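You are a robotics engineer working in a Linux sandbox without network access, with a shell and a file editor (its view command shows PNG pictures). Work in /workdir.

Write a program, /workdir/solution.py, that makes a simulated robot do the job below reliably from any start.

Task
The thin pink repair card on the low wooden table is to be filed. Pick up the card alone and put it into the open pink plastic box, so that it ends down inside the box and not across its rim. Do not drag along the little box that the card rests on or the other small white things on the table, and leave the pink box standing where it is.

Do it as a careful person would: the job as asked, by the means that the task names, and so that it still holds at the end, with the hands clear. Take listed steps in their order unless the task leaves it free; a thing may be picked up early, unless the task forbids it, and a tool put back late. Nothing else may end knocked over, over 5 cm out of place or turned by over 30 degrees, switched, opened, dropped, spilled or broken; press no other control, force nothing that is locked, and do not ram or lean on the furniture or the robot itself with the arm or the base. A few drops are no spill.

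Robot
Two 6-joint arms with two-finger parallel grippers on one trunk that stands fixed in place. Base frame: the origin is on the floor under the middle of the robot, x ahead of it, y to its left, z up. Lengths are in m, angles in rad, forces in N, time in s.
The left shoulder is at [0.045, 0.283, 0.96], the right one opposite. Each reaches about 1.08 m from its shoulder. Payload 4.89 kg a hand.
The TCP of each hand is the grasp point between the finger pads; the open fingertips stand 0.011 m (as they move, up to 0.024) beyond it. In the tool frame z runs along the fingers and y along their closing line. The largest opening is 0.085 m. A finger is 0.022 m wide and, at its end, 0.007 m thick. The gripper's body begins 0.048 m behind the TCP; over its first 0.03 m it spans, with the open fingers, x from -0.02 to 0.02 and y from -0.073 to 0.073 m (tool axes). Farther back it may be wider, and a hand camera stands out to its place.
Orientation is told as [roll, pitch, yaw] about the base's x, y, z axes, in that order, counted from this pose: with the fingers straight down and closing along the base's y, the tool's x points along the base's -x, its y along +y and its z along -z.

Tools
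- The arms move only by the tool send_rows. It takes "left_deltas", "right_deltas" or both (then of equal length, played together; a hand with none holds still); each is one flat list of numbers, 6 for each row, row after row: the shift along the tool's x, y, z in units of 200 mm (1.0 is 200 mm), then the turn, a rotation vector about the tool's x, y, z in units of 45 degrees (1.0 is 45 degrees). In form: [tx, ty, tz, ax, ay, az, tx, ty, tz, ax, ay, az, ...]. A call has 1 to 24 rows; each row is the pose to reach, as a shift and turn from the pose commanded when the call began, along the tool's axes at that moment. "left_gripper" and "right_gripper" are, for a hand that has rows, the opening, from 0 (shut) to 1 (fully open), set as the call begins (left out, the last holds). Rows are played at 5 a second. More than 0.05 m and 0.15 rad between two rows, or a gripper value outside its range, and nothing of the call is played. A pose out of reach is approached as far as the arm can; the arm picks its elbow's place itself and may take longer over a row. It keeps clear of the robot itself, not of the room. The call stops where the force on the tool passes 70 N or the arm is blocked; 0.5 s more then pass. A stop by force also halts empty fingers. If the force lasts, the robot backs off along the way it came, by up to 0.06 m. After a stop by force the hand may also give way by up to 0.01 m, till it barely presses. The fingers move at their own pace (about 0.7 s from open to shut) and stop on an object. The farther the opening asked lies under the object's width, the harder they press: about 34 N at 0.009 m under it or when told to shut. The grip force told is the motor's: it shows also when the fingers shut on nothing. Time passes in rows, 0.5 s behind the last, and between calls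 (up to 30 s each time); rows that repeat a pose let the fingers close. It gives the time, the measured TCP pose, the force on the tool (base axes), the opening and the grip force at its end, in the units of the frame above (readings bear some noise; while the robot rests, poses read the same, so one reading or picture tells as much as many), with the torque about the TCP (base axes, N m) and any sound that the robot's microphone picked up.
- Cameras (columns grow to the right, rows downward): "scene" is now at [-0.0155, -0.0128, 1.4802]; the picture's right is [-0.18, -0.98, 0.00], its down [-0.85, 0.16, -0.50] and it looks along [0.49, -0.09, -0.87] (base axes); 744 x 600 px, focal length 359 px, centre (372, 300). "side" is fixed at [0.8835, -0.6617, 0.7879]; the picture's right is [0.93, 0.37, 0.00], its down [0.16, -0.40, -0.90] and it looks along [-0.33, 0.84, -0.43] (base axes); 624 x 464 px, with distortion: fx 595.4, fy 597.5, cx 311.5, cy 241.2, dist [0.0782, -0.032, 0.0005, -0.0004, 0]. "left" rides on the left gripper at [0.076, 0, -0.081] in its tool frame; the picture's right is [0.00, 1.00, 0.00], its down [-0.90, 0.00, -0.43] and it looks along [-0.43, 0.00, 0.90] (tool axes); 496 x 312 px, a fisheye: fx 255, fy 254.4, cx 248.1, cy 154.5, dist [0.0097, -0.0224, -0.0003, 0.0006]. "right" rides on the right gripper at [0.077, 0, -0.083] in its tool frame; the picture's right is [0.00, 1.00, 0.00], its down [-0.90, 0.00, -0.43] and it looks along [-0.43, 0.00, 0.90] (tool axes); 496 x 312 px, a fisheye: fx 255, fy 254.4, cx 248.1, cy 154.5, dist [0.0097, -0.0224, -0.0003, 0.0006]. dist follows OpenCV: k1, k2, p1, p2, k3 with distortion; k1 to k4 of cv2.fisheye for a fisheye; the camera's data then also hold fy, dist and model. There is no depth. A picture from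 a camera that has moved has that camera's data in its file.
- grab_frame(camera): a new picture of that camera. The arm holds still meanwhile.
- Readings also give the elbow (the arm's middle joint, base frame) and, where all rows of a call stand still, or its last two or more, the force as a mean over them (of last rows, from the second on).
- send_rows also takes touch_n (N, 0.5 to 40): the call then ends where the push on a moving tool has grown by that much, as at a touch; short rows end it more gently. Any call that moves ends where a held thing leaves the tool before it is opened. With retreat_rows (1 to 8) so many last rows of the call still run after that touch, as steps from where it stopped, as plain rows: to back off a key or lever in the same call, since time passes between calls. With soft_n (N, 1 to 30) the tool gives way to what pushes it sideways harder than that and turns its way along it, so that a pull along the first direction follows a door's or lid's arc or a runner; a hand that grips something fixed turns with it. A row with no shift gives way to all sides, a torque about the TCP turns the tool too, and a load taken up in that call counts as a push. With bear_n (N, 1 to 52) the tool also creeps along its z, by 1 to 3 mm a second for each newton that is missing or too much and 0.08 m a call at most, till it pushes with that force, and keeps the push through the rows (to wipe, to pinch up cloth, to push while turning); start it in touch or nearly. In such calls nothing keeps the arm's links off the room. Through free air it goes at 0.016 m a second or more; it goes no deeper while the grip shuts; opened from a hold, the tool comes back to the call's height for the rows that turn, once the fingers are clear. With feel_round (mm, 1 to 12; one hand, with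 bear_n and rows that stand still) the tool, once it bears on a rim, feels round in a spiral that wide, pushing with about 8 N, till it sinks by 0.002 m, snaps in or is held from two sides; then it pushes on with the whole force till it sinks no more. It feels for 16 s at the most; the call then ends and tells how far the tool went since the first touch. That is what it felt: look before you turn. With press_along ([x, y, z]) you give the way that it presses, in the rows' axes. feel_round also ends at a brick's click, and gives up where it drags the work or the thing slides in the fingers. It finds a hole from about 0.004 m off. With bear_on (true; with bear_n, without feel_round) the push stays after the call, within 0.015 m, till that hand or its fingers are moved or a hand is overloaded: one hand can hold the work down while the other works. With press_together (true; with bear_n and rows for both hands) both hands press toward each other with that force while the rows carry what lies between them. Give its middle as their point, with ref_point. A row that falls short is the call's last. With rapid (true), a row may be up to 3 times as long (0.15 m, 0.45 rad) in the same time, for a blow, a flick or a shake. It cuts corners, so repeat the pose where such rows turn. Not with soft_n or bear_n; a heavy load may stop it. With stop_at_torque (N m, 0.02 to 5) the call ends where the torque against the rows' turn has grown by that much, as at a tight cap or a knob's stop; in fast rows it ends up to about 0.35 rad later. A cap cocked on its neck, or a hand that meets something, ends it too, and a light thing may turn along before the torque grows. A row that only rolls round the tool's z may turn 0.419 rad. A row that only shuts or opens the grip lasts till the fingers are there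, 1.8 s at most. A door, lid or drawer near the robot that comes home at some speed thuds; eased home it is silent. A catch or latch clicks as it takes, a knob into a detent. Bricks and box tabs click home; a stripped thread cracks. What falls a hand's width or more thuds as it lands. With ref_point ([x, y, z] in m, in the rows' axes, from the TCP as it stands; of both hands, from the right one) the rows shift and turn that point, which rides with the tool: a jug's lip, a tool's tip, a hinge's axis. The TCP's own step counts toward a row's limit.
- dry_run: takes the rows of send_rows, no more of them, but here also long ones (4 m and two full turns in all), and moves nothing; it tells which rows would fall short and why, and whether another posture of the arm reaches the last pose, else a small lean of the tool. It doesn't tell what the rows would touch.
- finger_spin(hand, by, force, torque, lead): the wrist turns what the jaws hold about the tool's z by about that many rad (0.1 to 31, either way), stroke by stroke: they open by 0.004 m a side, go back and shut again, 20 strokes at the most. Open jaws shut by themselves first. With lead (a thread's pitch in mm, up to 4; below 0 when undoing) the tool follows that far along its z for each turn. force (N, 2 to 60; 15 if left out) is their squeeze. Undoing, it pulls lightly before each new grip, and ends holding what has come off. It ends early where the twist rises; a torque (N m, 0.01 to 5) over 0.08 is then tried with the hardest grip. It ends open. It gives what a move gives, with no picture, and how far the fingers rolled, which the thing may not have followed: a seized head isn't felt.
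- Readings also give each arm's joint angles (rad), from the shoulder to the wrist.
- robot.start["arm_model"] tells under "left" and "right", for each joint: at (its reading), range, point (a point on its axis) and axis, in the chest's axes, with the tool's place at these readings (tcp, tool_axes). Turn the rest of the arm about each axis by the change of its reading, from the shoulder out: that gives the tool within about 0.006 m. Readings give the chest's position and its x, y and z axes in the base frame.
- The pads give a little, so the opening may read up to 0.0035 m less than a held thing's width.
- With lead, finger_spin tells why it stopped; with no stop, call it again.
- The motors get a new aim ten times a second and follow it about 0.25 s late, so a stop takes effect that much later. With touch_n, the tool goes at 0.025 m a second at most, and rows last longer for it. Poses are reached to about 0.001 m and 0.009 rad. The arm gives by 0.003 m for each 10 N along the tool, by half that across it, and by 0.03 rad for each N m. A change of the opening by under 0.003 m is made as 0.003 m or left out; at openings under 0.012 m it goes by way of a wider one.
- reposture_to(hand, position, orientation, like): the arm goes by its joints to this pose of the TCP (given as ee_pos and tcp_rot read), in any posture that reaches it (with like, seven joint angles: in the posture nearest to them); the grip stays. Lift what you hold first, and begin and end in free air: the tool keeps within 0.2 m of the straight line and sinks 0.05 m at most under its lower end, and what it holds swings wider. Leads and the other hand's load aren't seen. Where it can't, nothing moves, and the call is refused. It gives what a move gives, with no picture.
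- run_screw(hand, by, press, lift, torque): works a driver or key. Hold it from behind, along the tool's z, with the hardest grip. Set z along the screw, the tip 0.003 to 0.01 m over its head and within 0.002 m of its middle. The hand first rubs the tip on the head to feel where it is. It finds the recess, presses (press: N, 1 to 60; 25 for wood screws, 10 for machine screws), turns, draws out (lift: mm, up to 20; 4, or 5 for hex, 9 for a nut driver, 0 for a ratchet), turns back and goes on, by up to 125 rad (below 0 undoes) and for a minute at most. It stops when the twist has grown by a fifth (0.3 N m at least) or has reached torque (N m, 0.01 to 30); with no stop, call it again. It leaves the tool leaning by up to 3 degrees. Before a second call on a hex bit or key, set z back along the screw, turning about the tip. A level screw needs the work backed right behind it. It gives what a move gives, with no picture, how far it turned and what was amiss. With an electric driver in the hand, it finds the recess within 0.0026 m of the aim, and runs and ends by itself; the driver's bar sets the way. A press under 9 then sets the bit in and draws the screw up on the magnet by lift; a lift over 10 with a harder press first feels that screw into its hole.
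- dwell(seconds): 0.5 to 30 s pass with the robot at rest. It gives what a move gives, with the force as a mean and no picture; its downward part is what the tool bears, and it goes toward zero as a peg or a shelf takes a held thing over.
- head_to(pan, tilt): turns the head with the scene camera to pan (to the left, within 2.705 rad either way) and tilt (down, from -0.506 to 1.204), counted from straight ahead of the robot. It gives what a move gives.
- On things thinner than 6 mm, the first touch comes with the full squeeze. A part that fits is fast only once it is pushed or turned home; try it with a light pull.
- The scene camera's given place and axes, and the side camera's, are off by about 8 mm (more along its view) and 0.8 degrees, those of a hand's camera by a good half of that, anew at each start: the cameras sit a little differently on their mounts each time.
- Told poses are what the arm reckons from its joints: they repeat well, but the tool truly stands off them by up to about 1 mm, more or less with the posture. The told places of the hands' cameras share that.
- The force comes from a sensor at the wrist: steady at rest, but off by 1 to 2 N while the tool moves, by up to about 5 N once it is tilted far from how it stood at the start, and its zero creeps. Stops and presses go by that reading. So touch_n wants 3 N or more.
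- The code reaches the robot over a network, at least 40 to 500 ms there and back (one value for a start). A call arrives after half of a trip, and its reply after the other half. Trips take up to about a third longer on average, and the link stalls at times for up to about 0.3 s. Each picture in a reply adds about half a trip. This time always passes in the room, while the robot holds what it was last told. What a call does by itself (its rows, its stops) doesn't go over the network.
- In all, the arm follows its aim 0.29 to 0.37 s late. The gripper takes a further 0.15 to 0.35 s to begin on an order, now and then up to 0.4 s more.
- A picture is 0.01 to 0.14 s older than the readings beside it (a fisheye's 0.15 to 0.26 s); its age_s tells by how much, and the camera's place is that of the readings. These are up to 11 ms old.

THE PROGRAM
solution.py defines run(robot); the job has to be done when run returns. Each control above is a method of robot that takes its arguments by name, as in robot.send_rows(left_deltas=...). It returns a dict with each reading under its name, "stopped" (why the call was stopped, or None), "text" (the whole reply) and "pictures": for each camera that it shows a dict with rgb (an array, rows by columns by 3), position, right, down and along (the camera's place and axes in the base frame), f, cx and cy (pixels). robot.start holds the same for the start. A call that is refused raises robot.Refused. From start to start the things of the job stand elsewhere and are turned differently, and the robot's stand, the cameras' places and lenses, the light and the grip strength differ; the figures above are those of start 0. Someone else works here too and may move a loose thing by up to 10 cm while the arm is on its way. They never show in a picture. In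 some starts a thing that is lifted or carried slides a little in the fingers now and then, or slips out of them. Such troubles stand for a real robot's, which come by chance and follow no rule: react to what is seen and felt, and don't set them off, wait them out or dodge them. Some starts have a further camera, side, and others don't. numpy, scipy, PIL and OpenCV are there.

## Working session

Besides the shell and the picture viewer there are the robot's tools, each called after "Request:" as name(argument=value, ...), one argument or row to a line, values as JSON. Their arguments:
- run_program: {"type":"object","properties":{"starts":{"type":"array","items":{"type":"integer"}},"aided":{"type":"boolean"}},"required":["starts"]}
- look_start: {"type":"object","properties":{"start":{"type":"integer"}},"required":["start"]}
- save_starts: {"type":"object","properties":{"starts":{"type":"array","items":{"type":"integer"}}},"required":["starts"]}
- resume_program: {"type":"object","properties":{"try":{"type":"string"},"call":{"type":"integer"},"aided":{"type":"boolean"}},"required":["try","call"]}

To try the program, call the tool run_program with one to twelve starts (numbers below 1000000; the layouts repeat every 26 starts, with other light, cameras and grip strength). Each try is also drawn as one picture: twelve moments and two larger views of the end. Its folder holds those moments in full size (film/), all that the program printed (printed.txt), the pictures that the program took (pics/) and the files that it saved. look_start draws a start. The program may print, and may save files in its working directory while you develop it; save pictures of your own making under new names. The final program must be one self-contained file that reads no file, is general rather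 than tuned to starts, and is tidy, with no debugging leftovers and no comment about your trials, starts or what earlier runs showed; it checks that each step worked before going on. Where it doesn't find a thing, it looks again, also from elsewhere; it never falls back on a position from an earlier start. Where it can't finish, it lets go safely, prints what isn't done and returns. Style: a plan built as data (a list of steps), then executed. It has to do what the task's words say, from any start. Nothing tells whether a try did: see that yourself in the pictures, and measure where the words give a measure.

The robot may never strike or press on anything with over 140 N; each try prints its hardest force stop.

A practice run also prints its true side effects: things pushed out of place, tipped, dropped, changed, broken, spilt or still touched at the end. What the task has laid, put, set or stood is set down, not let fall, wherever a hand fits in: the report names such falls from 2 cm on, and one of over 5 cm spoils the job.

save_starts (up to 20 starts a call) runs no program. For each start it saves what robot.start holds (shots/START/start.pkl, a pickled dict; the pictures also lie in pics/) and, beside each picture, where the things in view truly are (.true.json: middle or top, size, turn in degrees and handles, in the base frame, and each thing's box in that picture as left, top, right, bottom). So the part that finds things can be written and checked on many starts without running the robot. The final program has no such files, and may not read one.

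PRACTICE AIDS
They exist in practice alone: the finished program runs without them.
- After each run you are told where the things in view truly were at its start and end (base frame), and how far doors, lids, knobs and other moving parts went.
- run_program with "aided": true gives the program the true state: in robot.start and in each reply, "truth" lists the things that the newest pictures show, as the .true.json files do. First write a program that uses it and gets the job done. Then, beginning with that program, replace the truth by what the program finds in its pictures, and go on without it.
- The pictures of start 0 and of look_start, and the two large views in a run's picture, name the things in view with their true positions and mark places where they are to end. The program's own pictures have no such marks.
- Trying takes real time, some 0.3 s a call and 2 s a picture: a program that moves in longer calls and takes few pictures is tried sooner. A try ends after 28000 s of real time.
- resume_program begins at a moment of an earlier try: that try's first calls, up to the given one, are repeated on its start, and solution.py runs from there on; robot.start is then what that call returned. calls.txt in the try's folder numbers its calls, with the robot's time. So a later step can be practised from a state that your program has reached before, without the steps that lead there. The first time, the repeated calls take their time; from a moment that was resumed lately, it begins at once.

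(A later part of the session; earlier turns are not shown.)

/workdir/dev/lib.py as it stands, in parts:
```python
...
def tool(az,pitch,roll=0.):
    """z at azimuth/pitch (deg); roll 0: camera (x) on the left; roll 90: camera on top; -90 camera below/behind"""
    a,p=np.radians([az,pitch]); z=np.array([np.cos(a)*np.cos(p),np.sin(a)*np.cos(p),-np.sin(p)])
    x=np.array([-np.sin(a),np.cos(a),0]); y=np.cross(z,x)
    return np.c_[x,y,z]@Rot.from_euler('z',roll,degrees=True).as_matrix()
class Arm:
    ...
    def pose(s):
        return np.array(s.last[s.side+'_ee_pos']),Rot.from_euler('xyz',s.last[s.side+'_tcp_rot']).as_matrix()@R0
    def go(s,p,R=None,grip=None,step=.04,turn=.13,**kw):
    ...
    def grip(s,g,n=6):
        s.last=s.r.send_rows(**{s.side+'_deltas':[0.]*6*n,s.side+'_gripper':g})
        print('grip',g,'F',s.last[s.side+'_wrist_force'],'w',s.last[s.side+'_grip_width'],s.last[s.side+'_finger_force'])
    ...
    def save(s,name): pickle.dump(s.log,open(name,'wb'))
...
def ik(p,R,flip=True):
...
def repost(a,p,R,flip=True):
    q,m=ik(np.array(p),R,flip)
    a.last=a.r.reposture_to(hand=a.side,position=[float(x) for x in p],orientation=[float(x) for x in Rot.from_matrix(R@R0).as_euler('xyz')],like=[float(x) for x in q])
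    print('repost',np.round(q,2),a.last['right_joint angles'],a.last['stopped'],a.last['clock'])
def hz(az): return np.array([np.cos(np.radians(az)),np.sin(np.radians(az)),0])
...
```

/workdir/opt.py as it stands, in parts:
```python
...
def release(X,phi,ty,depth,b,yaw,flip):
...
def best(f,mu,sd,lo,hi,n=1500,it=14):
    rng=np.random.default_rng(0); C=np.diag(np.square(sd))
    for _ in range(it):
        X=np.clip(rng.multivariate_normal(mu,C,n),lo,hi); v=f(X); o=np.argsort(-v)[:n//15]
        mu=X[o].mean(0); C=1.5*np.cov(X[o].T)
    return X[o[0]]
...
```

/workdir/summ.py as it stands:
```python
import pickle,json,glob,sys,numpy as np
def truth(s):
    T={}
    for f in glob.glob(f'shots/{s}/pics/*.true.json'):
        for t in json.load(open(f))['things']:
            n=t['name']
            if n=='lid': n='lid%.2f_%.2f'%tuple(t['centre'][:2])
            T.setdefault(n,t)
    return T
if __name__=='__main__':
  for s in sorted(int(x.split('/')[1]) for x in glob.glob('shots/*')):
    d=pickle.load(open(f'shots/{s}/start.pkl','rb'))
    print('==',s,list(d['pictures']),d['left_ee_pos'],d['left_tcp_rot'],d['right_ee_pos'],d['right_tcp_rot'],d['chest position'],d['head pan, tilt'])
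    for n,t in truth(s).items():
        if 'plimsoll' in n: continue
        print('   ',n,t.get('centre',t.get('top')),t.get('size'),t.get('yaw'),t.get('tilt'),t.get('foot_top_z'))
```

```bash
cd /workdir; ls -l --time-style=full-iso runs/006_start0/solution.py runs/006_start0/film.png solution.py; cat > opt2.py <<'E'
from opt import *
for s in (0,4,7,11,1,3,5,13,17,18):
    T=truth(s); b=np.array(T['pink box']['top']); yaw=(T['pink box']['yaw']+90)%180-90
    for gap in (.004,.012):
      for phi,ty in (((0,.008),(0,.018),(-15,.012),(-15,.02),(-30,.018)) if yaw>0 else ((0,.002),(10,.006),(20,.012),(30,.018),(40,.02),(30,-.018),(45,-.02))):
        f=lambda X:release(X,phi,ty,.023,b,yaw,1)
        x=best(lambda X:f(X).min(1),np.array([0,0,0,np.radians(phi),.6,.006]),[.01,.01,.25,.8,.3,.005],[-1,-1,-2,-2,0,.002],[1,1,2,2,1.4,gap])
        print(s,yaw,'phi',phi,ty,'xy',x[:2]*1e3,'psi,dl,th',np.degrees(x[2:5]),'gap %.0f'%(x[5]*1e3),'marg',f(x[None])[0]*1e3)
E
python3 opt2.py
```

```text
-rw-r--r-- 1 agent agent 1289711 1970-01-01 00:00:00.000000000 +0000 runs/006_start0/film.png
-rw-r--r-- 1 agent agent    4966 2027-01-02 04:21:39.195130466 +0000 runs/006_start0/solution.py
-rw-r--r-- 1 agent agent    4966 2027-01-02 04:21:23.527004420 +0000 solution.py
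0 50.0 phi 0 0.008 xy [-3.3 -0. ] psi,dl,th [ 0.   0.  41.1] gap 4 marg [15.4  9.2  9.2 13.2]
0 50.0 phi 0 0.018 xy [-3.3 -0. ] psi,dl,th [ 0.   0.  42.6] gap 4 marg [17.   9.2  9.2 16.7]
0 50.0 phi -15 0.012 xy [-3.3 -0. ] psi,dl,th [ 0.  -0.  47.3] gap 4 marg [37.   9.2  9.2 23.4]
0 50.0 phi -15 0.02 xy [-3.3 -0. ] psi,dl,th [ 0.  -0.  43.4] gap 4 marg [51.9  9.2  9.2 14.8]
0 50.0 phi -30 0.018 xy [-3.3 -0. ] psi,dl,th [ 0.  -0.  45.1] gap 4 marg [55.2  9.2  9.2 14. ]
0 50.0 phi 0 0.008 xy [-2.9  0. ] psi,dl,th [-0.   0.  41.4] gap 12 marg [18.2  9.6  9.6 22. ]
0 50.0 phi 0 0.018 xy [-2.9  0. ] psi,dl,th [-0.  -0.  41.7] gap 12 marg [22.7  9.6  9.6 22.6]
0 50.0 phi -15 0.012 xy [-2.9  0. ] psi,dl,th [-0.   0.  51.8] gap 12 marg [23.   9.6  9.6 40.9]
0 50.0 phi -15 0.02 xy [-2.9  0. ] psi,dl,th [-0.   0.  40.8] gap 12 marg [62.   9.6  9.6 16.8]
0 50.0 phi -30 0.018 xy [-2.9  0. ] psi,dl,th [-0.   0.  46.6] gap 12 marg [54.5  9.6  9.6 25.2]
4 46.0 phi 0 0.008 xy [-12.8   8.7] psi,dl,th [-4.3 39.9 43.6] gap 4 marg [-2.  -1.4 -2.  -2. ]
4 46.0 phi 0 0.018 xy [-4.   3.1] psi,dl,th [-20.1 -62.5  54.8] gap 4 marg [0.5 0.5 0.3 0.4]
4 46.0 phi -15 0.012 xy [-9.4  9.9] psi,dl,th [ 4.3 26.2 43.1] gap 4 marg [-0.3  1.6 -0.5 -0.5]
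4 46.0 phi -15 0.02 xy [-0.9  5.4] psi,dl,th [-15.2 -72.2  56.1] gap 4 marg [1.9 1.8 1.9 1.8]
4 46.0 phi -30 0.018 xy [-13.3   6.3] psi,dl,th [ -2.2 -67.5  44.8] gap 4 marg [-1.8 -1.3 -1.5 -1.5]
4 46.0 phi 0 0.008 xy [-9.9  6.3] psi,dl,th [-3.3 41.8 43.1] gap 12 marg [1.3 1.8 1.4 1.3]
4 46.0 phi 0 0.018 xy [-2.7  2.4] psi,dl,th [-17.5 -64.3  53.6] gap 12 marg [2.6 2.4 2.3 2.5]
4 46.0 phi -15 0.012 xy [-6.5  6.7] psi,dl,th [ 3.7 28.5 43. ] gap 12 marg [3.2 5.5 3.2 3.2]
4 46.0 phi -15 0.02 xy [0.2 4.4] psi,dl,th [-13.1 -72.7  54.7] gap 12 marg [4.7 4.7 4.7 6.1]
4 46.0 phi -30 0.018 xy [-9.   7.4] psi,dl,th [ -3.  -70.9  45.5] gap 12 marg [2.  2.1 2.  2.1]
7 43.0 phi 0 0.008 xy [-4.1  2.2] psi,dl,th [-4.7 33.6 43.9] gap 4 marg [6.3 6.3 6.3 6.3]
7 43.0 phi 0 0.018 xy [-5.8  2.5] psi,dl,th [-1.9 33.3 45.2] gap 4 marg [6.1 6.  6.1 6.1]
7 43.0 phi -15 0.012 xy [-4.5  3.3] psi,dl,th [-1.5 17.4 43. ] gap 4 marg [7.6 7.6 7.6 7.6]
7 43.0 phi -15 0.02 xy [-4.6  2.6] psi,dl,th [-1.1 16.3 43.2] gap 4 marg [7.6 7.6 7.6 7.6]
7 43.0 phi -30 0.018 xy [-4.2  0.8] psi,dl,th [  2.  -34.6  36.3] gap 4 marg [7.3 7.2 7.2 7.3]
7 43.0 phi 0 0.008 xy [-3.4  4.1] psi,dl,th [-3.3 27.9 39.8] gap 12 marg [7.9 7.8 7.7 8. ]
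7 43.0 phi 0 0.018 xy [-4.1  4.2] psi,dl,th [-2.3 27.1 40.5] gap 12 marg [8.  7.7 7.6 7.7]
7 43.0 phi -15 0.012 xy [-3.2  1.9] psi,dl,th [-0.8  7.9 39. ] gap 12 marg [9.3 9.1 9.1 9.3]
7 43.0 phi -15 0.02 xy [-3.1  1.5] psi,dl,th [-0.6  5.6 38.9] gap 12 marg [9.5 9.3 9.3 9.3]
7 43.0 phi -30 0.018 xy [-3.3 -1.6] psi,dl,th [  1.3 -14.7  35.9] gap 12 marg [9.  8.8 8.7 9. ]
11 52.0 phi 0 0.008 xy [-4.7  3.8] psi,dl,th [-2.6 28.3 42.4] gap 4 marg [7.3 6.9 6.9 7.3]
11 52.0 phi 0 0.018 xy [-3.8  4.4] psi,dl,th [-3.8 25.  42.4] gap 4 marg [7.4 7.1 7.1 7.2]
11 52.0 phi -15 0.012 xy [-3.5  1. ] psi,dl,th [-0.5  3.6 41.1] gap 4 marg [9.  8.9 8.9 8.9]
11 52.0 phi -15 0.02 xy [-3.3  0.3] psi,dl,th [-0.1  1.1 41.1] gap 4 marg [9.1 9.1 9.1 9.1]
11 52.0 phi -30 0.018 xy [-3.3  0. ] psi,dl,th [-0.   0.  43.9] gap 4 marg [12.2  9.2  9.2 11.2]
11 52.0 phi 0 0.008 xy [-3.6  4.5] psi,dl,th [-2.5 24.5 39.1] gap 12 marg [8.5 8.1 8.  8.2]
11 52.0 phi 0 0.018 xy [-3.6  4.2] psi,dl,th [-2.4 22.1 39.3] gap 12 marg [8.9 8.2 8.1 8.2]
11 52.0 phi -15 0.012 xy [-2.9  0. ] psi,dl,th [-0.   0.  39.4] gap 12 marg [11.6  9.6  9.6 12.5]
11 52.0 phi -15 0.02 xy [-2.9 -0. ] psi,dl,th [-0. -0. 40.] gap 12 marg [13.6  9.6  9.6 14.6]
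11 52.0 phi -30 0.018 xy [-2.9  0. ] psi,dl,th [ 0.  -0.  43.1] gap 12 marg [17.8  9.6  9.6 17.1]
1 -41.0 phi 0 0.002 xy [-3.3  3.8] psi,dl,th [ 12.  -48.8  54.4] gap 4 marg [ 4.   3.6  3.6 14.5]
1 -41.0 phi 10 0.006 xy [-3.3 -0.5] psi,dl,th [  7.8 -36.2  47.2] gap 4 marg [ 6.   5.5  5.4 10. ]
1 -41.0 phi 20 0.012 xy [-3.9 -4.9] psi,dl,th [  3.4 -21.2  43.8] gap 4 marg [7.6 7.3 7.3 9.4]
1 -41.0 phi 30 0.018 xy [-3.7 -2.3] psi,dl,th [ 1.1 -7.6 43.8] gap 4 marg [ 8.6  8.6  8.6 10.1]
1 -41.0 phi 40 0.02 xy [-3.3  0. ] psi,dl,th [ 0.  -0.  48.9] gap 4 marg [15.5  9.2  9.2 18.4]
1 -41.0 phi 30 -0.018 xy [-3.3 -0. ] psi,dl,th [-0.  -0.  48.6] gap 4 marg [18.4  9.2  9.2 21.4]
1 -41.0 phi 45 -0.02 xy [-3.3  0. ] psi,dl,th [ 0.  -0.  54.2] gap 4 marg [53.1  9.2  9.2 26.6]
1 -41.0 phi 0 0.002 xy [-2.8  4.9] psi,dl,th [ 11.1 -54.7  54.8] gap 12 marg [ 5.3  4.3  4.3 14.3]
1 -41.0 phi 10 0.006 xy [-3.3 -5.1] psi,dl,th [  6.9 -30.3  49.1] gap 12 marg [ 6.7  6.1  6.1 28.6]
1 -41.0 phi 20 0.012 xy [-3.5 -4.6] psi,dl,th [  3.1 -22.1  41.7] gap 12 marg [ 8.9  7.9  7.9 10.6]
1 -41.0 phi 30 0.018 xy [-3.2 -1.9] psi,dl,th [ 0.8 -6.5 42.1] gap 12 marg [ 9.3  9.1  9.1 13.6]
1 -41.0 phi 40 0.02 xy [-2.9  0. ] psi,dl,th [-0. -0. 47.] gap 12 marg [20.5  9.6  9.6 22.3]
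1 -41.0 phi 30 -0.018 xy [-2.9  0. ] psi,dl,th [-0.  -0.  47.4] gap 12 marg [22.8  9.6  9.6 26.8]
1 -41.0 phi 45 -0.02 xy [-2.9 -0. ] psi,dl,th [-0.  -0.  54.8] gap 12 marg [56.   9.6  9.6 31.7]
3 -41.0 phi 0 0.002 xy [-3.4  3.6] psi,dl,th [ 19.4 -53.6  58.7] gap 4 marg [ 1.   1.   1.  14.3]
3 -41.0 phi 10 0.006 xy [-3.3  4.4] psi,dl,th [ 12.6 -49.3  55.6] gap 4 marg [3.7 3.4 3.3 9.5]
3 -41.0 phi 20 0.012 xy [-3.4  0.4] psi,dl,th [  8.6 -37.9  48.9] gap 4 marg [5.4 5.  5.  5.6]
3 -41.0 phi 30 0.018 xy [-3.6 -3.9] psi,dl,th [  4.9 -23.9  45.9] gap 4 marg [7.  6.7 6.7 6.7]
3 -41.0 phi 40 0.02 xy [-3.9 -4. ] psi,dl,th [  2.1 -12.2  46.4] gap 4 marg [8.  7.9 7.9 9. ]
3 -41.0 phi 30 -0.018 xy [-3.9 -3.4] psi,dl,th [  1.6 -10.6  45.2] gap 4 marg [8.6 8.2 8.2 8.6]
3 -41.0 phi 45 -0.02 xy [-3.3  0. ] psi,dl,th [ 0.   0.  48.3] gap 4 marg [21.9  9.2  9.2 14.6]
3 -41.0 phi 0 0.002 xy [-3.   8.5] psi,dl,th [  5.3 -51.4  80.2] gap 12 marg [ 8.   4.5  5.7 34.9]
3 -41.0 phi 10 0.006 xy [-3.1 -4.4] psi,dl,th [ 11.3 -40.   55.5] gap 12 marg [ 4.5  4.2  4.1 31.3]
3 -41.0 phi 20 0.012 xy [-3.2 -5.9] psi,dl,th [  7.  -32.1  48.8] gap 12 marg [ 6.1  6.1  6.  20.5]
3 -41.0 phi 30 0.018 xy [-3.2 -3.5] psi,dl,th [  4.4 -24.2  43.4] gap 12 marg [7.6 7.4 7.4 8. ]
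3 -41.0 phi 40 0.02 xy [-3.4 -3.3] psi,dl,th [  1.7 -11.2  43.8] gap 12 marg [ 8.6  8.6  8.6 10.3]
3 -41.0 phi 30 -0.018 xy [-3.4 -2.8] psi,dl,th [ 1.3 -9.5 42.7] gap 12 marg [ 9.1  8.9  8.8 10.4]
3 -41.0 phi 45 -0.02 xy [-2.9  0. ] psi,dl,th [-0.   0.  56.2] gap 12 marg [15.   9.6  9.6 31.6]
5 -41.0 phi 0 0.002 xy [-3.6  0.7] psi,dl,th [ 25.9 -54.6  57.7] gap 4 marg [-0.7 -0.7 -0.7 11.1]
5 -41.0 phi 10 0.006 xy [-3.3  5. ] psi,dl,th [ 16.3 -50.   60.1] gap 4 marg [ 2.1  2.1  2.1 13.7]
5 -41.0 phi 20 0.012 xy [-3.6 -5.6] psi,dl,th [ 11.2 -34.5  57.5] gap 4 marg [ 5.   3.7  3.7 29.9]
5 -41.0 phi 30 0.018 xy [-3.8 -6.3] psi,dl,th [  7.2 -26.7  52.5] gap 4 marg [ 5.4  5.4  5.4 21.5]
5 -41.0 phi 40 0.02 xy [-3.7 -4.7] psi,dl,th [  4.6 -20.3  48.1] gap 4 marg [6.9 6.8 6.8 8.2]
5 -41.0 phi 30 -0.018 xy [-3.9 -5.3] psi,dl,th [  3.5 -17.3  47.6] gap 4 marg [7.3 7.2 7.2 8.7]
5 -41.0 phi 45 -0.02 xy [-3.3 -0.2] psi,dl,th [ 0.1 -0.5 46.5] gap 4 marg [9.2 9.1 9.1 9.3]
5 -41.0 phi 0 0.002 xy [-2.9  3.1] psi,dl,th [ 12.7 -51.8  80.2] gap 12 marg [ 4.7  3.7  3.7 34.1]
5 -41.0 phi 10 0.006 xy [-1.4  7.8] psi,dl,th [  5.4 -51.4  80.2] gap 12 marg [16.7  4.5  7.4 37.1]
5 -41.0 phi 20 0.012 xy [-3.1 -5.3] psi,dl,th [  9.5 -38.   52.6] gap 12 marg [ 5.2  5.   5.  22.9]
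5 -41.0 phi 30 0.018 xy [-3.2 -5.8] psi,dl,th [  6.4 -29.   48.3] gap 12 marg [ 6.7  6.4  6.3 16.5]
5 -41.0 phi 40 0.02 xy [-3.4 -5.1] psi,dl,th [  3.6 -19.9  45.1] gap 12 marg [7.7 7.7 7.6 8.4]
5 -41.0 phi 30 -0.018 xy [-3.5 -4.9] psi,dl,th [  2.9 -17.1  45.1] gap 12 marg [ 8.3  7.9  7.9 10.1]
5 -41.0 phi 45 -0.02 xy [-2.9  0. ] psi,dl,th [ 0.  -0.  45.9] gap 12 marg [12.4  9.6  9.6 16. ]
13 -46.0 phi 0 0.002 xy [-3.4 -1. ] psi,dl,th [ 23.4 -45.8  69.7] gap 4 marg [ 0.2  0.2  0.3 25.6]
13 -46.0 phi 10 0.006 xy [-3.4 -4.1] psi,dl,th [ 15.8 -40.1  62.8] gap 4 marg [ 2.3  2.1  2.1 27.4]
13 -46.0 phi 20 0.012 xy [-3.4 -5.6] psi,dl,th [ 11.1 -33.9  56.7] gap 4 marg [ 4.2  3.9  3.9 29.2]
13 -46.0 phi 30 0.018 xy [-3.6 -6. ] psi,dl,th [  7.2 -25.6  52.7] gap 4 marg [ 5.8  5.5  5.5 23.1]
13 -46.0 phi 40 0.02 xy [-4.  -5.3] psi,dl,th [  3.5 -15.5  50.9] gap 4 marg [ 7.3  7.1  7.1 18.8]
13 -46.0 phi 30 -0.018 xy [-3.8 -5.1] psi,dl,th [  3.9 -17.2  48.8] gap 4 marg [ 7.2  7.1  7.1 12. ]
13 -46.0 phi 45 -0.02 xy [-3.3 -0. ] psi,dl,th [-0.   0.  48.9] gap 4 marg [16.3  9.2  9.2 16.2]
13 -46.0 phi 0 0.002 xy [-2.8  4.6] psi,dl,th [ 10.2 -51.4  80.2] gap 12 marg [ 5.4  4.5  4.7 34.9]
13 -46.0 phi 10 0.006 xy [-2.9  6. ] psi,dl,th [  9.1 -51.4  80.2] gap 12 marg [26.   4.5  4.9 37.1]
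13 -46.0 phi 20 0.012 xy [-3.1 -4.9] psi,dl,th [ 10.6 -36.6  54.8] gap 12 marg [ 5.1  4.6  4.5 30.1]
13 -46.0 phi 30 0.018 xy [-3.2 -5.5] psi,dl,th [  7.1 -24.7  51.7] gap 12 marg [ 6.1  6.1  6.  29.2]
13 -46.0 phi 40 0.02 xy [-3.5 -5.1] psi,dl,th [  3.2 -14.2  50.4] gap 12 marg [ 7.9  7.7  7.7 26.4]
13 -46.0 phi 30 -0.018 xy [-3.4 -5.1] psi,dl,th [  3.5 -16.4  48.1] gap 12 marg [ 8.1  7.7  7.7 18.9]
13 -46.0 phi 45 -0.02 xy [-2.9  0. ] psi,dl,th [ 0.  -0.  50.5] gap 12 marg [20.1  9.6  9.6 27.7]
17 -45.0 phi 0 0.002 xy [-3.2  1.4] psi,dl,th [ 23.5 -49.6  59. ] gap 4 marg [ 0.5  0.2  0.2 20.8]
17 -45.0 phi 10 0.006 xy [-3.4 -4.2] psi,dl,th [ 14.2 -38.3  60.4] gap 4 marg [ 3.2  2.8  2.8 28.1]
17 -45.0 phi 20 0.012 xy [-3.5 -5.7] psi,dl,th [  9.6 -30.1  55.3] gap 4 marg [ 5.1  4.5  4.5 29.7]
17 -45.0 phi 30 0.018 xy [-3.8 -6.2] psi,dl,th [  5.6 -21.8  51.1] gap 4 marg [ 6.3  6.2  6.2 22.2]
17 -45.0 phi 40 0.02 xy [-4.  -4.4] psi,dl,th [  2.4 -13.8  46.5] gap 4 marg [7.7 7.7 7.7 8.5]
17 -45.0 phi 30 -0.018 xy [-3.9 -4.3] psi,dl,th [  2.4 -13.5  46.1] gap 4 marg [7.9 7.8 7.8 8.5]
17 -45.0 phi 45 -0.02 xy [-3.3 -0. ] psi,dl,th [-0.  -0.  52.5] gap 4 marg [22.2  9.2  9.2 23.4]
17 -45.0 phi 0 0.002 xy [-3.1  7.4] psi,dl,th [  7.4 -51.4  80.2] gap 12 marg [ 8.   4.5  5.2 34.9]
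17 -45.0 phi 10 0.006 xy [-1.4 10.2] psi,dl,th [  0.5 -51.4  80.2] gap 12 marg [13.2  4.5  6.8 37.1]
17 -45.0 phi 20 0.012 xy [-3.4 -5.5] psi,dl,th [  8.3 -34.5  51.8] gap 12 marg [ 5.8  5.3  5.3 25.3]
17 -45.0 phi 30 0.018 xy [-3.4 -5.3] psi,dl,th [  5.1 -25.3  46.8] gap 12 marg [ 7.4  6.9  6.9 16.3]
17 -45.0 phi 40 0.02 xy [-3.5 -4. ] psi,dl,th [  2.1 -13.1  44.8] gap 12 marg [ 8.4  8.4  8.4 12.2]
17 -45.0 phi 30 -0.018 xy [-3.5 -3.9] psi,dl,th [  2.  -13.6  43.6] gap 12 marg [8.4 8.4 8.4 9.5]
17 -45.0 phi 45 -0.02 xy [-2.9  0. ] psi,dl,th [-0.  -0.  59.7] gap 12 marg [18.5  9.6  9.6 35.1]
18 -45.0 phi 0 0.002 xy [-3.5 -3.4] psi,dl,th [ 17.3 -41.4  64.6] gap 4 marg [ 2.   1.7  1.6 24.7]
18 -45.0 phi 10 0.006 xy [-3.6 -4.8] psi,dl,th [ 12.  -34.9  58.6] gap 4 marg [ 4.3  3.4  3.4 30.4]
18 -45.0 phi 20 0.012 xy [-3.6 -6.1] psi,dl,th [  7.8 -26.3  53.4] gap 4 marg [ 5.7  5.3  5.3 29.2]
18 -45.0 phi 30 0.018 xy [-3.8 -5.1] psi,dl,th [  4.2 -18.   48.9] gap 4 marg [ 7.   7.   6.9 19.5]
18 -45.0 phi 40 0.02 xy [-3.7 -2.3] psi,dl,th [ 1.  -4.8 53.2] gap 4 marg [ 8.7  8.6  8.6 27.8]
18 -45.0 phi 30 -0.018 xy [-3.8 -2.8] psi,dl,th [ 1.2 -5.5 54. ] gap 4 marg [ 8.5  8.4  8.4 27.4]
18 -45.0 phi 45 -0.02 xy [-3.3  0. ] psi,dl,th [-0.  -0.  57.3] gap 4 marg [44.   9.2  9.2 31.2]
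18 -45.0 phi 0 0.002 xy [-0.6  9.6] psi,dl,th [  5.4 -51.4  80.2] gap 12 marg [15.7  4.5  5.4 34.9]
18 -45.0 phi 10 0.006 xy [-3.  -4.7] psi,dl,th [ 11.4 -41.4  55.4] gap 12 marg [ 4.5  4.3  4.2 29.8]
18 -45.0 phi 20 0.012 xy [-3.2 -5.5] psi,dl,th [  7.6 -28.   51.5] gap 12 marg [ 6.7  5.9  5.8 31.8]
18 -45.0 phi 30 0.018 xy [-3.5 -5.4] psi,dl,th [  3.8 -16.9  49.3] gap 12 marg [ 8.9  7.5  7.4 28.9]
18 -45.0 phi 40 0.02 xy [-3.2 -1.9] psi,dl,th [ 0.9 -4.6 49.1] gap 12 marg [ 9.2  9.1  9.1 27.1]
18 -45.0 phi 30 -0.018 xy [-3.3 -2.4] psi,dl,th [ 1.2 -5.9 49.1] gap 12 marg [ 9.3  9.   8.9 27.7]
18 -45.0 phi 45 -0.02 xy [-2.9 -0. ] psi,dl,th [-0.   0.  51.6] gap 12 marg [48.2  9.6  9.6 29.8]
```

```bash
cd /workdir; cat > dev/a1.py <<'E'
S=np.array([0,.008,.03,.037,.044,.052,.0645,.08,.1]); H=np.array([.008,.013,.0135,.017,.030,.037,.047,.060,.061])
def hand(w):
    s=np.r_[0,.008,.02,.03,.037,.041,.044,.052,.06,.07,.08,.1]; h=np.interp(s,S,H)+w/2; xw=np.where(s<.035,.011,.018)
    P=[np.c_[k*xw,j*h,.024-s] for k in(-1,1) for j in (-1,1)]
    P.append([[.09,-.025,-.06],[.09,.025,-.06],[.1,-.025,-.1],[-.06,-.025,-.07],[-.06,.025,-.07]])
    return np.vstack(P)
CARD=np.array([[a*.0635,b*.038,0] for a,b in((1,1),(1,-1),(-1,1),(-1,-1),(0,1),(0,-1),(-.5,1),(-.5,-1))])
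def clear(P):
    t=np.clip(P[...,2]/.063,0,1); a=.073+.006*t; b=.058+.005*t
    x,y=np.abs(P[...,0])/a,np.abs(P[...,1])/b; n=6
    rho=(x**n+y**n)**(1/n)+1e-9; g=np.hypot((x/rho)**(n-1)/a,(y/rho)**(n-1)/b)+1e-9
    return np.maximum((1-rho)/g,P[...,2]-.063)
def rz(a): return Rot.from_rotvec(np.outer(a,[0,0,1])).as_matrix()
def release(X,pt,Rt,b,yaw):
    x,y,psi,dl,th,gap=X.T
    Rf=rz(psi); flat=np.einsum('nij,kj->nki',Rf,CARD)+np.c_[x,y,0*x][:,None]
    d=np.c_[np.cos(psi+dl),np.sin(psi+dl),0*x]; piv=flat[np.arange(len(x)),np.einsum('nki,ni->nk',flat,d).argmax(1)]
    T=Rot.from_rotvec(np.cross([0,0,1],d)*th[:,None]).as_matrix()
    Rc=T@Rf; pc=piv+np.einsum('nij,nj->ni',T,np.c_[x,y,0*x]-piv)+np.outer(gap,[0,0,1])
    card=np.einsum('nij,kj->nki',Rc,CARD)+pc[:,None]
    R=Rc@Rt; p=pc+Rc@pt
    hp=np.einsum('nij,kj->nki',R,hand(.012))+p[:,None]
    Rb=rz([np.radians(yaw)])[0]
    m=ik(p@Rb.T+b,Rb@R)[1]
    return np.c_[m+.003,clear(card).min(1)-.003,clear(flat).min(1)+.004,clear(hp).min(1)+.002],p@Rb.T+b,Rb@R
def best(f,mu,sd,lo,hi,n=1500,it=14):
    rng=np.random.default_rng(0); C=np.diag(np.square(sd))
    for _ in range(it):
        X=np.clip(rng.multivariate_normal(mu,C,n),lo,hi); v=f(X); o=np.argsort(-v)[:n//15]
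        mu=X[o].mean(0); C=1.5*np.cov(X[o].T)
    return X[o[0]]
def view(target,az,pitch,roll,dist):
    R=tool(az,pitch,roll); look=R@np.array([-np.sin(np.radians(17)),0,np.cos(np.radians(17))])
    return target-dist*look-R@np.array([.077,0,-.083]),R
def run(robot):
    a=Arm(robot); st={}
    def see(tag,*cams):
        for cm in cams:
            o=robot.grab_frame(camera=cm); p,R=a.pose()
            for t in o['truth']: st[t['name']]=t
            a.log.append(dict(tag=tag,cam=cm,pic=o['pictures'][cm],truth=o['truth'],p=p,R=R,w=a.last['right_grip_width']))
        t=st['index card']; k=st['pink box']
        print('SEE',tag,'card',t['centre'],t['yaw'],t['tilt'],'in tool',np.round(R.T@(np.array(t['centre'])-p)*1e3,1),'box',k['top'],k['yaw'],'tack',st.get('empty tack box',{}).get('centre'),'w',a.last['right_grip_width'])
        return np.array(t['centre']),(t['yaw']+45)%180-45,np.array(k['top']),(k['yaw']+90)%180-90
    for t in robot.start['truth']: st[t['name']]=t
    c=np.array(st['index card']['centre']); b=np.array(st['pink box']['top'])
    repost(a,[.55,-.22,.6],tool(35,30,90))
    a.go(*view(b+[0,0,.06],25,50,90,.24)); c,cy,b,yaw=see('box','right')
    a.go(*view((b+c)/2,45,40,90,.32)); c,cy,b,yaw=see('both','right')
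    a.go(*view(c,45,45,90,.22)); c,cy,b,yaw=see('top','right')
    a.go(*view(c,45,30,0,.2),grip=.19); c,cy,b,yaw=see('low','right')
    phi,ty,turn=(-18,.019,0) if yaw>0 else (40,-.014,-30)
    def pinch(c,cy,phi,tx,ty):
        R=tool(cy+phi,3); tip=c+tx*hz(cy)+ty*hz(cy+90); p=tip-.024*R[:,2]
        a.go(p-.045*hz(cy+phi)+[0,0,.03],R); a.go(p-.03*hz(cy+phi),R); a.go(p,R,touch_n=4)
        a.go(p+[0,0,.005],R); a.grip(0,1)
        return p+[0,0,.005],R
    p,R=pinch(c,cy,0,-.0635+.012,.006); see('pinch1','right')
    c2=c-.014*U-.006*V
    for f in (.33,.67,1):
        T=rz([np.radians(turn*f)])[0]; p2=c+(c2-c)*f+T@(p-c); a.go(p2,T@R)
    a.grip(.19,1); a.go(p2-[0,0,.005]); a.go(p2-[0,0,.005]-.04*hz(cy+turn))
    a.go(*view(c2,45,30,0,.2)); c,cy,b,yaw=see('low2','right','scene')
    tx=-.0635+.025*np.cos(np.radians(phi))+(.003 if phi>0 else 0)
    p,R=pinch(c,cy,phi,tx,ty); see('pinch2','right')
    Rt=tool(phi,0); pt=np.array([tx,ty,0])-.024*Rt[:,2]
    a.go(p+[0,0,.07],R); see('lifted','right','scene','left')
    f=lambda X:release(X,pt,Rt,b,yaw)[0]
    def score(X):
        m=np.minimum(f(X),.012); return m.min(1)+.05*m.mean(1)-.002*X[:,4]-.003*abs(X[:,3])-.15*X[:,5]
    x=best(score,np.array([0,0,0,0,.7,.006]),[.01,.01,.25,.6,.3,.005],[-1,-1,-2,-2,0,.003],[1,1,2,2,1.4,.012])
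    m,pr,Rr=[k[0] for k in release(x[None],pt,Rt,b,yaw)]
    print('PLAN xy',np.round(x[:2]*1e3,1),'psi,dl,th',np.round(np.degrees(x[2:5])),'gap %.0f'%(x[5]*1e3),'marg',np.round(m*1e3,1))
    Rm=tool(np.degrees(np.arctan2(Rr[1,2],Rr[0,2])),15); pm=pr-.04*hz(20); pm[2]=.43
    a.go(pm,Rm); c,cy,b2,yaw2=see('carried','right','scene','left')
    if np.linalg.norm(b2-b)>.003: print('BOX MOVED'); pr=pr+b2-b
    a.go(pr+[0,0,.08],Rr); see('hover','right')
    a.go(pr+[0,0,.02],Rr); a.go(pr,Rr,touch_n=4); see('down','right')
    a.grip(.14,1); see('open','right')
    a.go(pr-.035*Rr[:,2],Rr,step=.005); see('off','right')
    a.go(pr-.035*Rr[:,2]+[0,0,.05],Rr)
    a.go(*view(b+[0,0,.06],25,50,90,.24),grip=1); see('end','right')
    a.save('e.pkl')
E
cat dev/lib.py dev/a1.py > solution.py
```

```text
(no output)
```

Request:
run_program(
  starts=[4,5,18],
  aided=true,
)

```text
start 4: the program ran to its end; ended at 53 s after 50 calls; force stops 0; side effects: none; picture: runs/007_start4/film.png
truly, at the start (base frame, m): index card middle [0.612, 0.167, 0.33], turned 45.0 degrees; pink box top [0.907, 0.026, 0.304], turned 46.0 degrees; lid middle [0.612, 0.167, 0.324], turned 15.0 degrees; empty tack box middle [0.612, 0.167, 0.313], turned 15.0 degrees; black plimsoll middle [0.461, 0.494, 0.25], turned -136.0 degrees; grey running shoe middle [0.304, 0.387, 0.287], turned 130.0 degrees; lid middle [0.615, 0.092, 0.322], turned 145.0 degrees; empty earphone case middle [0.615, 0.092, 0.312], turned 145.0 degrees; black cable middle [0.752, -0.005, 0.303]; power bank middle [0.703, 0.108, 0.311], turned 17.0 degrees
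truly, at the end (base frame, m): index card middle [0.599, 0.161, 0.33], turned 45.0 degrees; pink box top [0.907, 0.026, 0.304], turned 46.0 degrees; pink lunch box middle [0.907, 0.026, 0.334], turned 46.0 degrees; black cable middle [0.752, -0.005, 0.303]; power bank middle [0.703, 0.108, 0.311], turned 17.0 degrees; lid middle [0.615, 0.092, 0.322], turned 145.0 degrees; low wooden table top [0.757, 0.078, 0.3], turned 45.0 degrees; empty earphone case middle [0.615, 0.092, 0.312], turned 145.0 degrees; lid middle [0.612, 0.167, 0.324], turned 15.0 degrees; empty tack box middle [0.612, 0.167, 0.313], turned 15.0 degrees; black work shoe middle [1.074, 0.269, 0.519], turned -137.0 degrees; black plimsoll middle [0.461, 0.494, 0.25], turned -136.0 degrees; black work shoe middle [0.991, 0.353, 0.519], turned -137.0 degrees; grey running shoe middle [0.304, 0.387, 0.287], turned 130.0 degrees
 []
grip 0 F [2.7, 1.8, -0.9] w 0.0 22.6
SEE pinch2 card [0.599, 0.161, 0.33] 45.0 0 in tool [-5.9 -9.7 98.8] box [0.907, 0.026, 0.304] 46.0 tack [0.612, 0.167, 0.313] w 0.0
go [0.5361 0.1355 0.4063] err [ 0.3  0.5 -0.5] rot [-0.48 -0.08  0.18] F [2.8, 2.5, -1.0] w 0.0 22.8 q [0.778, 1.705, 0.0, 1.22, 1.292, -1.876, -1.555] []
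SEE lifted card [0.599, 0.161, 0.33] 45.0 0 in tool [ -6.  -71.6  71.6] box [0.907, 0.026, 0.304] 46.0 tack [0.612, 0.167, 0.313] w 0.0
PLAN xy [-5.2  5.8] psi,dl,th [ 7. 24. 43.] gap 12 marg [3.6 3.6 3.6 3.7]
go [0.8102 0.0096 0.43  ] err [ 0.1 -1.3  0.4] rot [ 0.29  0.11 -0.15] F [2.3, 1.7, -0.6] w 0.0 22.3 q [0.33, 1.681, 0.0, 0.867, 0.719, -1.45, -1.6] []
SEE carried card [0.599, 0.161, 0.33] 45.0 0 in tool [ 229.4 -128.9  -93.8] box [0.907, 0.026, 0.304] 46.0 tack [0.612, 0.167, 0.313] w 0.0
go [0.8478 0.0233 0.4773] err [0.  0.7 0.8] rot [-0.04 -0.37  0.04] F [2.0, 1.1, -0.6] w 0.0 22.0 q [0.335, 1.651, 0.0, 0.574, 0.117, -1.463, -2.182] []
SEE hover card [0.599, 0.161, 0.33] 45.0 0 in tool [308.4 -58.1 -64.1] box [0.907, 0.026, 0.304] 46.0 tack [0.612, 0.167, 0.313] w 0.0
go [0.8478 0.0233 0.4173] err [-0.6 -0.2 -0.8] rot [-0.02  0.25  0.03] F [2.0, 1.4, -0.8] w 0.0 22.3 q [0.339, 1.841, 0.0, 0.33, 0.07, -1.475, -2.178] []
go [0.8478 0.0233 0.3973] err [ 0.6  0.4 -0.2] rot [-0.02  0.25  0.03] F [2.2, 1.5, 0.0] w 0.0 22.7 q [0.337, 1.955, 0.0, 0.138, -0.01, -1.475, -2.178] []
SEE down card [0.599, 0.161, 0.33] 45.0 0 in tool [ 271.6    1.6 -108.6] box [0.907, 0.026, 0.304] 46.0 tack [0.612, 0.167, 0.313] w 0.0
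grip 0.14 F [1.9, 1.4, -0.4] w 0.0121 0.1
SEE open card [0.599, 0.161, 0.33] 45.0 0 in tool [ 271.5    1.5 -108.6] box [0.907, 0.026, 0.304] 46.0 tack [0.612, 0.167, 0.313] w 0.0121
go [0.8207 0.0101 0.415 ] err [ 0.2 -0.6  0.5] rot [-0.16 -0.34  0.09] F [2.4, 1.5, -0.4] w 0.0121 0.0 q [0.328, 1.724, 0.0, 0.609, 0.223, -1.457, -2.185] []
SEE off card [0.599, 0.161, 0.33] 45.0 0 in tool [273.2   1.9 -69.8] box [0.907, 0.026, 0.304] 46.0 tack [0.612, 0.167, 0.313] w 0.0121
go [0.8207 0.0101 0.465 ] err [ 0.3  0.  -0. ] rot [-0.19  0.05 -0.25] F [1.7, 1.5, -0.8] w 0.0121 0.1 q [0.332, 1.595, 0.0, 0.756, 0.244, -1.468, -2.178] []
go [ 0.8169 -0.016   0.4718] err [-0.6 -0.2 -0.3] rot [ 0.03 -0.28  0.23] F [1.1, 1.2, -0.1] w 0.0851 0.1 q [0.311, 1.686, 0.0, 0.393, -0.363, -1.491, -0.101] []
SEE end card [0.599, 0.161, 0.33] 45.0 0 in tool [-183.6 -253.2   28.9] box [0.907, 0.026, 0.304] 46.0 tack [0.612, 0.167, 0.313] w 0.0851

start 5: the program ran to its end; ended at 67 s after 50 calls; force stops 0; side effects: none; picture: runs/007_start5/film.png
truly, at the start (base frame, m): index card middle [0.648, 0.061, 0.33], turned 45.0 degrees; pink box top [0.936, -0.078, 0.304], turned -41.0 degrees; lid middle [0.648, 0.061, 0.324], turned 15.0 degrees; black cable middle [0.788, -0.111, 0.303]; empty tack box middle [0.648, 0.061, 0.313], turned 15.0 degrees; lid middle [0.651, -0.014, 0.322], turned 145.0 degrees; empty earphone case middle [0.651, -0.014, 0.312], turned 145.0 degrees; black plimsoll middle [0.496, 0.388, 0.25], turned -136.0 degrees
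truly, at the end (base frame, m): index card middle [0.928, -0.085, 0.305], turned -38.0 degrees; pink box top [0.936, -0.078, 0.304], turned -41.0 degrees; black cable middle [0.788, -0.111, 0.303]; pink lunch box middle [0.936, -0.078, 0.334], turned -41.0 degrees; power bank middle [0.739, 0.002, 0.311], turned 17.0 degrees; lid middle [0.651, -0.014, 0.322], turned 145.0 degrees; low wooden table top [0.792, -0.028, 0.3], turned 45.0 degrees; empty earphone case middle [0.651, -0.014, 0.312], turned 145.0 degrees; lid middle [0.648, 0.061, 0.324], turned 15.0 degrees; empty tack box middle [0.648, 0.061, 0.313], turned 15.0 degrees; black work shoe middle [1.11, 0.163, 0.519], turned -137.0 degrees; black work shoe middle [1.026, 0.247, 0.519], turned -137.0 degrees; black plimsoll middle [0.496, 0.388, 0.25], turned -136.0 degrees
 0.056, 0.333] 15.0 3 in tool [-15.7   0.1  65.1] box [0.936, -0.078, 0.304] -41.0 tack [0.648, 0.061, 0.313] w 0.0024
go [0.5819 0.0121 0.4063] err [-1.2  1.   0.2] rot [0.03 0.03 0.4 ] F [1.1, 0.2, -2.9] w 0.0024 24.3 q [0.248, 1.688, 0.0, 1.421, 1.468, -0.86, -1.621] []
SEE lifted card [0.631, 0.057, 0.403] 15.0 3 in tool [-16.   -0.3  64.9] box [0.936, -0.078, 0.304] -41.0 tack [0.648, 0.061, 0.313] w 0.0024
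PLAN xy [-3.8 -2.8] psi,dl,th [ 1. -7. 48.] gap 3 marg [8.4 8.4 8.3 8.8]
go [ 0.857  -0.1061  0.43  ] err [ 0.6 -1.  -1.3] rot [-0.11  0.14 -0.04] F [1.1, 1.0, -2.7] w 0.0024 24.2 q [0.225, 1.677, 0.0, 0.878, 0.721, -1.597, -1.564] []
SEE carried card [0.922, -0.11, 0.412] -30.0 15 in tool [-15.5   0.2  64.8] box [0.936, -0.078, 0.304] -41.0 tack [0.648, 0.061, 0.313] w 0.0024
go [ 0.8946 -0.0924  0.4794] err [-0.5 -0.4 -0.4] rot [-0.05  0.15  0.  ] F [0.4, 0.8, -2.8] w 0.0024 23.7 q [0.232, 1.632, 0.0, 0.62, 0.15, -1.599, -0.864] []
SEE hover card [0.946, -0.094, 0.438] -36.0 48 in tool [-15.   -0.2  64.4] box [0.936, -0.078, 0.304] -41.0 tack [0.648, 0.061, 0.313] w 0.0024
go [ 0.8946 -0.0924  0.4194] err [0.5 0.6 0.7] rot [0.06 0.07 0.06] F [0.5, 0.7, -2.0] w 0.0024 24.4 q [0.232, 1.81, 0.0, 0.389, 0.099, -1.6, -0.864] []
go [ 0.8946 -0.0924  0.3994] err [ 0.2 -0.3 -0.4] rot [0.06 0.07 0.06] F [1.1, 0.6, -2.0] w 0.0024 24.7 q [0.23, 1.895, 0.0, 0.264, 0.059, -1.599, -0.866] []
SEE down card [0.947, -0.097, 0.356] -40.0 48 in tool [-18.7   0.2  65.1] box [0.936, -0.078, 0.304] -41.0 tack [0.648, 0.061, 0.313] w 0.0024
grip 0.14 F [0.7, 0.8, -2.1] w 0.0119 0.1
SEE open card [0.945, -0.095, 0.351] -41.0 48 in tool [-20.2  -4.9  66.2] box [0.936, -0.078, 0.304] -41.0 tack [0.648, 0.061, 0.313] w 0.0119
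go [ 0.865  -0.0984  0.417 ] err [-1.   0.   0.3] rot [ 0.12 -0.01  0.12] F [1.0, 1.0, -1.9] w 0.0119 0.0 q [0.234, 1.707, 0.0, 0.651, 0.258, -1.6, -0.864] []
SEE off card [0.928, -0.085, 0.305] -38.0 0 in tool [-40.4 -49.9 113. ] box [0.936, -0.078, 0.304] -41.0 tack [0.648, 0.061, 0.313] w 0.0119
go [ 0.865  -0.0984  0.467 ] err [ 0.7  0.3 -0.1] rot [ 0.   -0.01  0.12] F [0.7, 0.7, -2.3] w 0.0119 0.1 q [0.234, 1.583, 0.0, 0.782, 0.267, -1.6, -0.864] []
go [ 0.8459 -0.12    0.4718] err [-0.2 -0.6 -0.6] rot [-0.01  0.12  0.14] F [0.3, 0.1, -1.7] w 0.0853 0.0 q [0.15, 1.627, 0.0, 0.531, -0.309, -1.388, -0.225] []
SEE end card [0.928, -0.085, 0.305] -38.0 0 in tool [-37.8   2.4 185. ] box [0.936, -0.078, 0.304] -41.0 tack [0.648, 0.061, 0.313] w 0.0853

start 18: the program ran to its end; ended at 52 s after 50 calls; force stops 0; side effects: none; picture: runs/007_start18/film.png
truly, at the start (base frame, m): index card middle [0.577, 0.132, 0.33], turned 45.0 degrees; pink box top [0.831, 0.011, 0.304], turned 135.0 degrees; lid middle [0.577, 0.132, 0.324], turned 15.0 degrees; empty tack box middle [0.577, 0.132, 0.313], turned 15.0 degrees; black cable middle [0.717, -0.04, 0.303]; black work shoe middle [0.955, 0.318, 0.519], turned -137.0 degrees; lid middle [0.58, 0.057, 0.322], turned 145.0 degrees; power bank middle [0.668, 0.073, 0.311], turned 17.0 degrees; empty earphone case middle [0.58, 0.057, 0.312], turned 145.0 degrees; pink lunch box middle [0.831, 0.011, 0.334], turned 135.0 degrees; black plimsoll middle [0.426, 0.458, 0.25], turned -136.0 degrees; navy running shoe middle [0.864, 0.518, 0.368], turned 138.0 degrees
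truly, at the end (base frame, m): index card middle [0.865, 0.01, 0.305], turned -51.0 degrees; pink box top [0.857, 0.003, 0.304], turned 128.0 degrees; black cable middle [0.717, -0.039, 0.303]; pink lunch box middle [0.857, 0.003, 0.334], turned 128.0 degrees; power bank middle [0.668, 0.074, 0.311], turned 17.0 degrees; lid middle [0.599, 0.089, 0.322], turned 169.0 degrees; empty earphone case middle [0.599, 0.089, 0.312], turned 169.0 degrees; low wooden table top [0.721, 0.043, 0.3], turned 45.0 degrees; lid middle [0.577, 0.147, 0.324], turned 15.0 degrees; empty tack box middle [0.577, 0.147, 0.313], turned 15.0 degrees; black work shoe middle [0.955, 0.318, 0.519], turned -137.0 degrees; black work shoe middle [1.039, 0.234, 0.519], turned -137.0 degrees; black plimsoll middle [0.426, 0.458, 0.25], turned -136.0 degrees; navy running shoe middle [0.864, 0.518, 0.368], turned 138.0 degrees
15 21.2
SEE pinch2 card [0.567, 0.147, 0.335] 38.0 1 in tool [-3.2  2.2 86.8] box [0.831, 0.011, 0.304] 135.0 tack [0.577, 0.147, 0.313] w 0.0015
go [0.543  0.0641 0.4063] err [-0.4  0.4 -1. ] rot [ 0.09 -0.13  0.12] F [3.4, -2.0, -2.1] w 0.0015 21.4 q [0.257, 1.703, 0.0, 1.276, 1.304, -0.501, -1.665] []
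SEE lifted card [0.566, 0.148, 0.404] 38.0 1 in tool [-2.7  3.1 86.6] box [0.831, 0.011, 0.304] 135.0 tack [0.577, 0.147, 0.313] w 0.0015
PLAN xy [-3.3  0. ] psi,dl,th [ 0.  0. 47.] gap 3 marg [22.8  9.1  9.1  9.9]
go [ 0.7557 -0.0065  0.43  ] err [ 0.  -1.6 -0.1] rot [-0.17  0.11 -0.15] F [-2.8, 2.2, -3.5] w 0.0015 21.3 q [0.475, 1.641, 0.0, 0.983, 0.77, -1.932, -1.468] []
SEE carried card [0.842, -0.003, 0.41] -32.0 12 in tool [-3.6  3.4 88.6] box [0.831, 0.011, 0.304] 135.0 tack [0.577, 0.147, 0.313] w 0.0015
go [0.7932 0.0072 0.477 ] err [-0.7  0.4  0.1] rot [ 0.07  0.33 -0.01] F [-3.2, 2.2, -3.3] w 0.0015 21.3 q [0.454, 1.581, 0.0, 0.721, 0.105, -1.864, -0.766] []
SEE hover card [0.867, 0.01, 0.429] -41.0 44 in tool [-2.8  4.3 88.6] box [0.831, 0.011, 0.304] 135.0 tack [0.577, 0.147, 0.313] w 0.0015
go [0.7932 0.0072 0.417 ] err [1.1 0.9 0.2] rot [ 0.53 -0.55  0.27] F [-3.4, 2.7, -1.0] w 0.0032 23.1 q [0.45, 1.735, 0.0, 0.555, 0.11, -1.857, -0.777] []
go [0.7932 0.0072 0.397 ] err [-0.5 -0.8  0.4] rot [ 0.22 -0.01 -0.02] F [-2.6, 2.5, -0.1] w 0.0045 24.4 q [0.45, 1.794, 0.0, 0.475, 0.077, -1.861, -0.768] []
SEE down card [0.878, 0.002, 0.38] -37.0 29 in tool [ 7.8 34.1 79.8] box [0.856, 0.003, 0.304] 128.0 tack [0.577, 0.147, 0.313] w 0.0045
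grip 0.14 F [-2.5, 1.3, -2.4] w 0.012 0.0
SEE open card [0.877, 0.003, 0.377] -38.0 26 in tool [ 8.6 32.8 79.8] box [0.856, 0.003, 0.304] 128.0 tack [0.577, 0.147, 0.313] w 0.012
go [0.7644 0.0042 0.4166] err [0.1 0.2 0.1] rot [ 0.11 -0.22 -0.44] F [-1.7, 2.1, -3.3] w 0.012 0.2 q [0.466, 1.667, 0.0, 0.726, 0.199, -1.868, -0.752] []
SEE off card [0.865, 0.01, 0.305] -51.0 0 in tool [-25.2 -27.3 145.7] box [0.857, 0.003, 0.304] 128.0 tack [0.577, 0.147, 0.313] w 0.012
go [0.7644 0.0042 0.4666] err [-0.4 -0.  -0.4] rot [-0.02 -0.21  0.29] F [-2.3, 1.5, -3.4] w 0.012 0.1 q [0.464, 1.543, 0.0, 0.855, 0.206, -1.864, -0.764] []
go [ 0.7409 -0.031   0.4718] err [0.3 0.1 0.6] rot [ 0.24 -0.22  0.05] F [-0.4, 1.5, -2.0] w 0.0853 0.2 q [0.326, 1.461, 0.0, 0.925, -0.058, -1.504, -0.086] []
SEE end card [0.865, 0.01, 0.305] -51.0 0 in tool [ -9.2  14.4 211.5] box [0.857, 0.003, 0.304] 128.0 tack [0.577, 0.147, 0.313] w 0.0853
```

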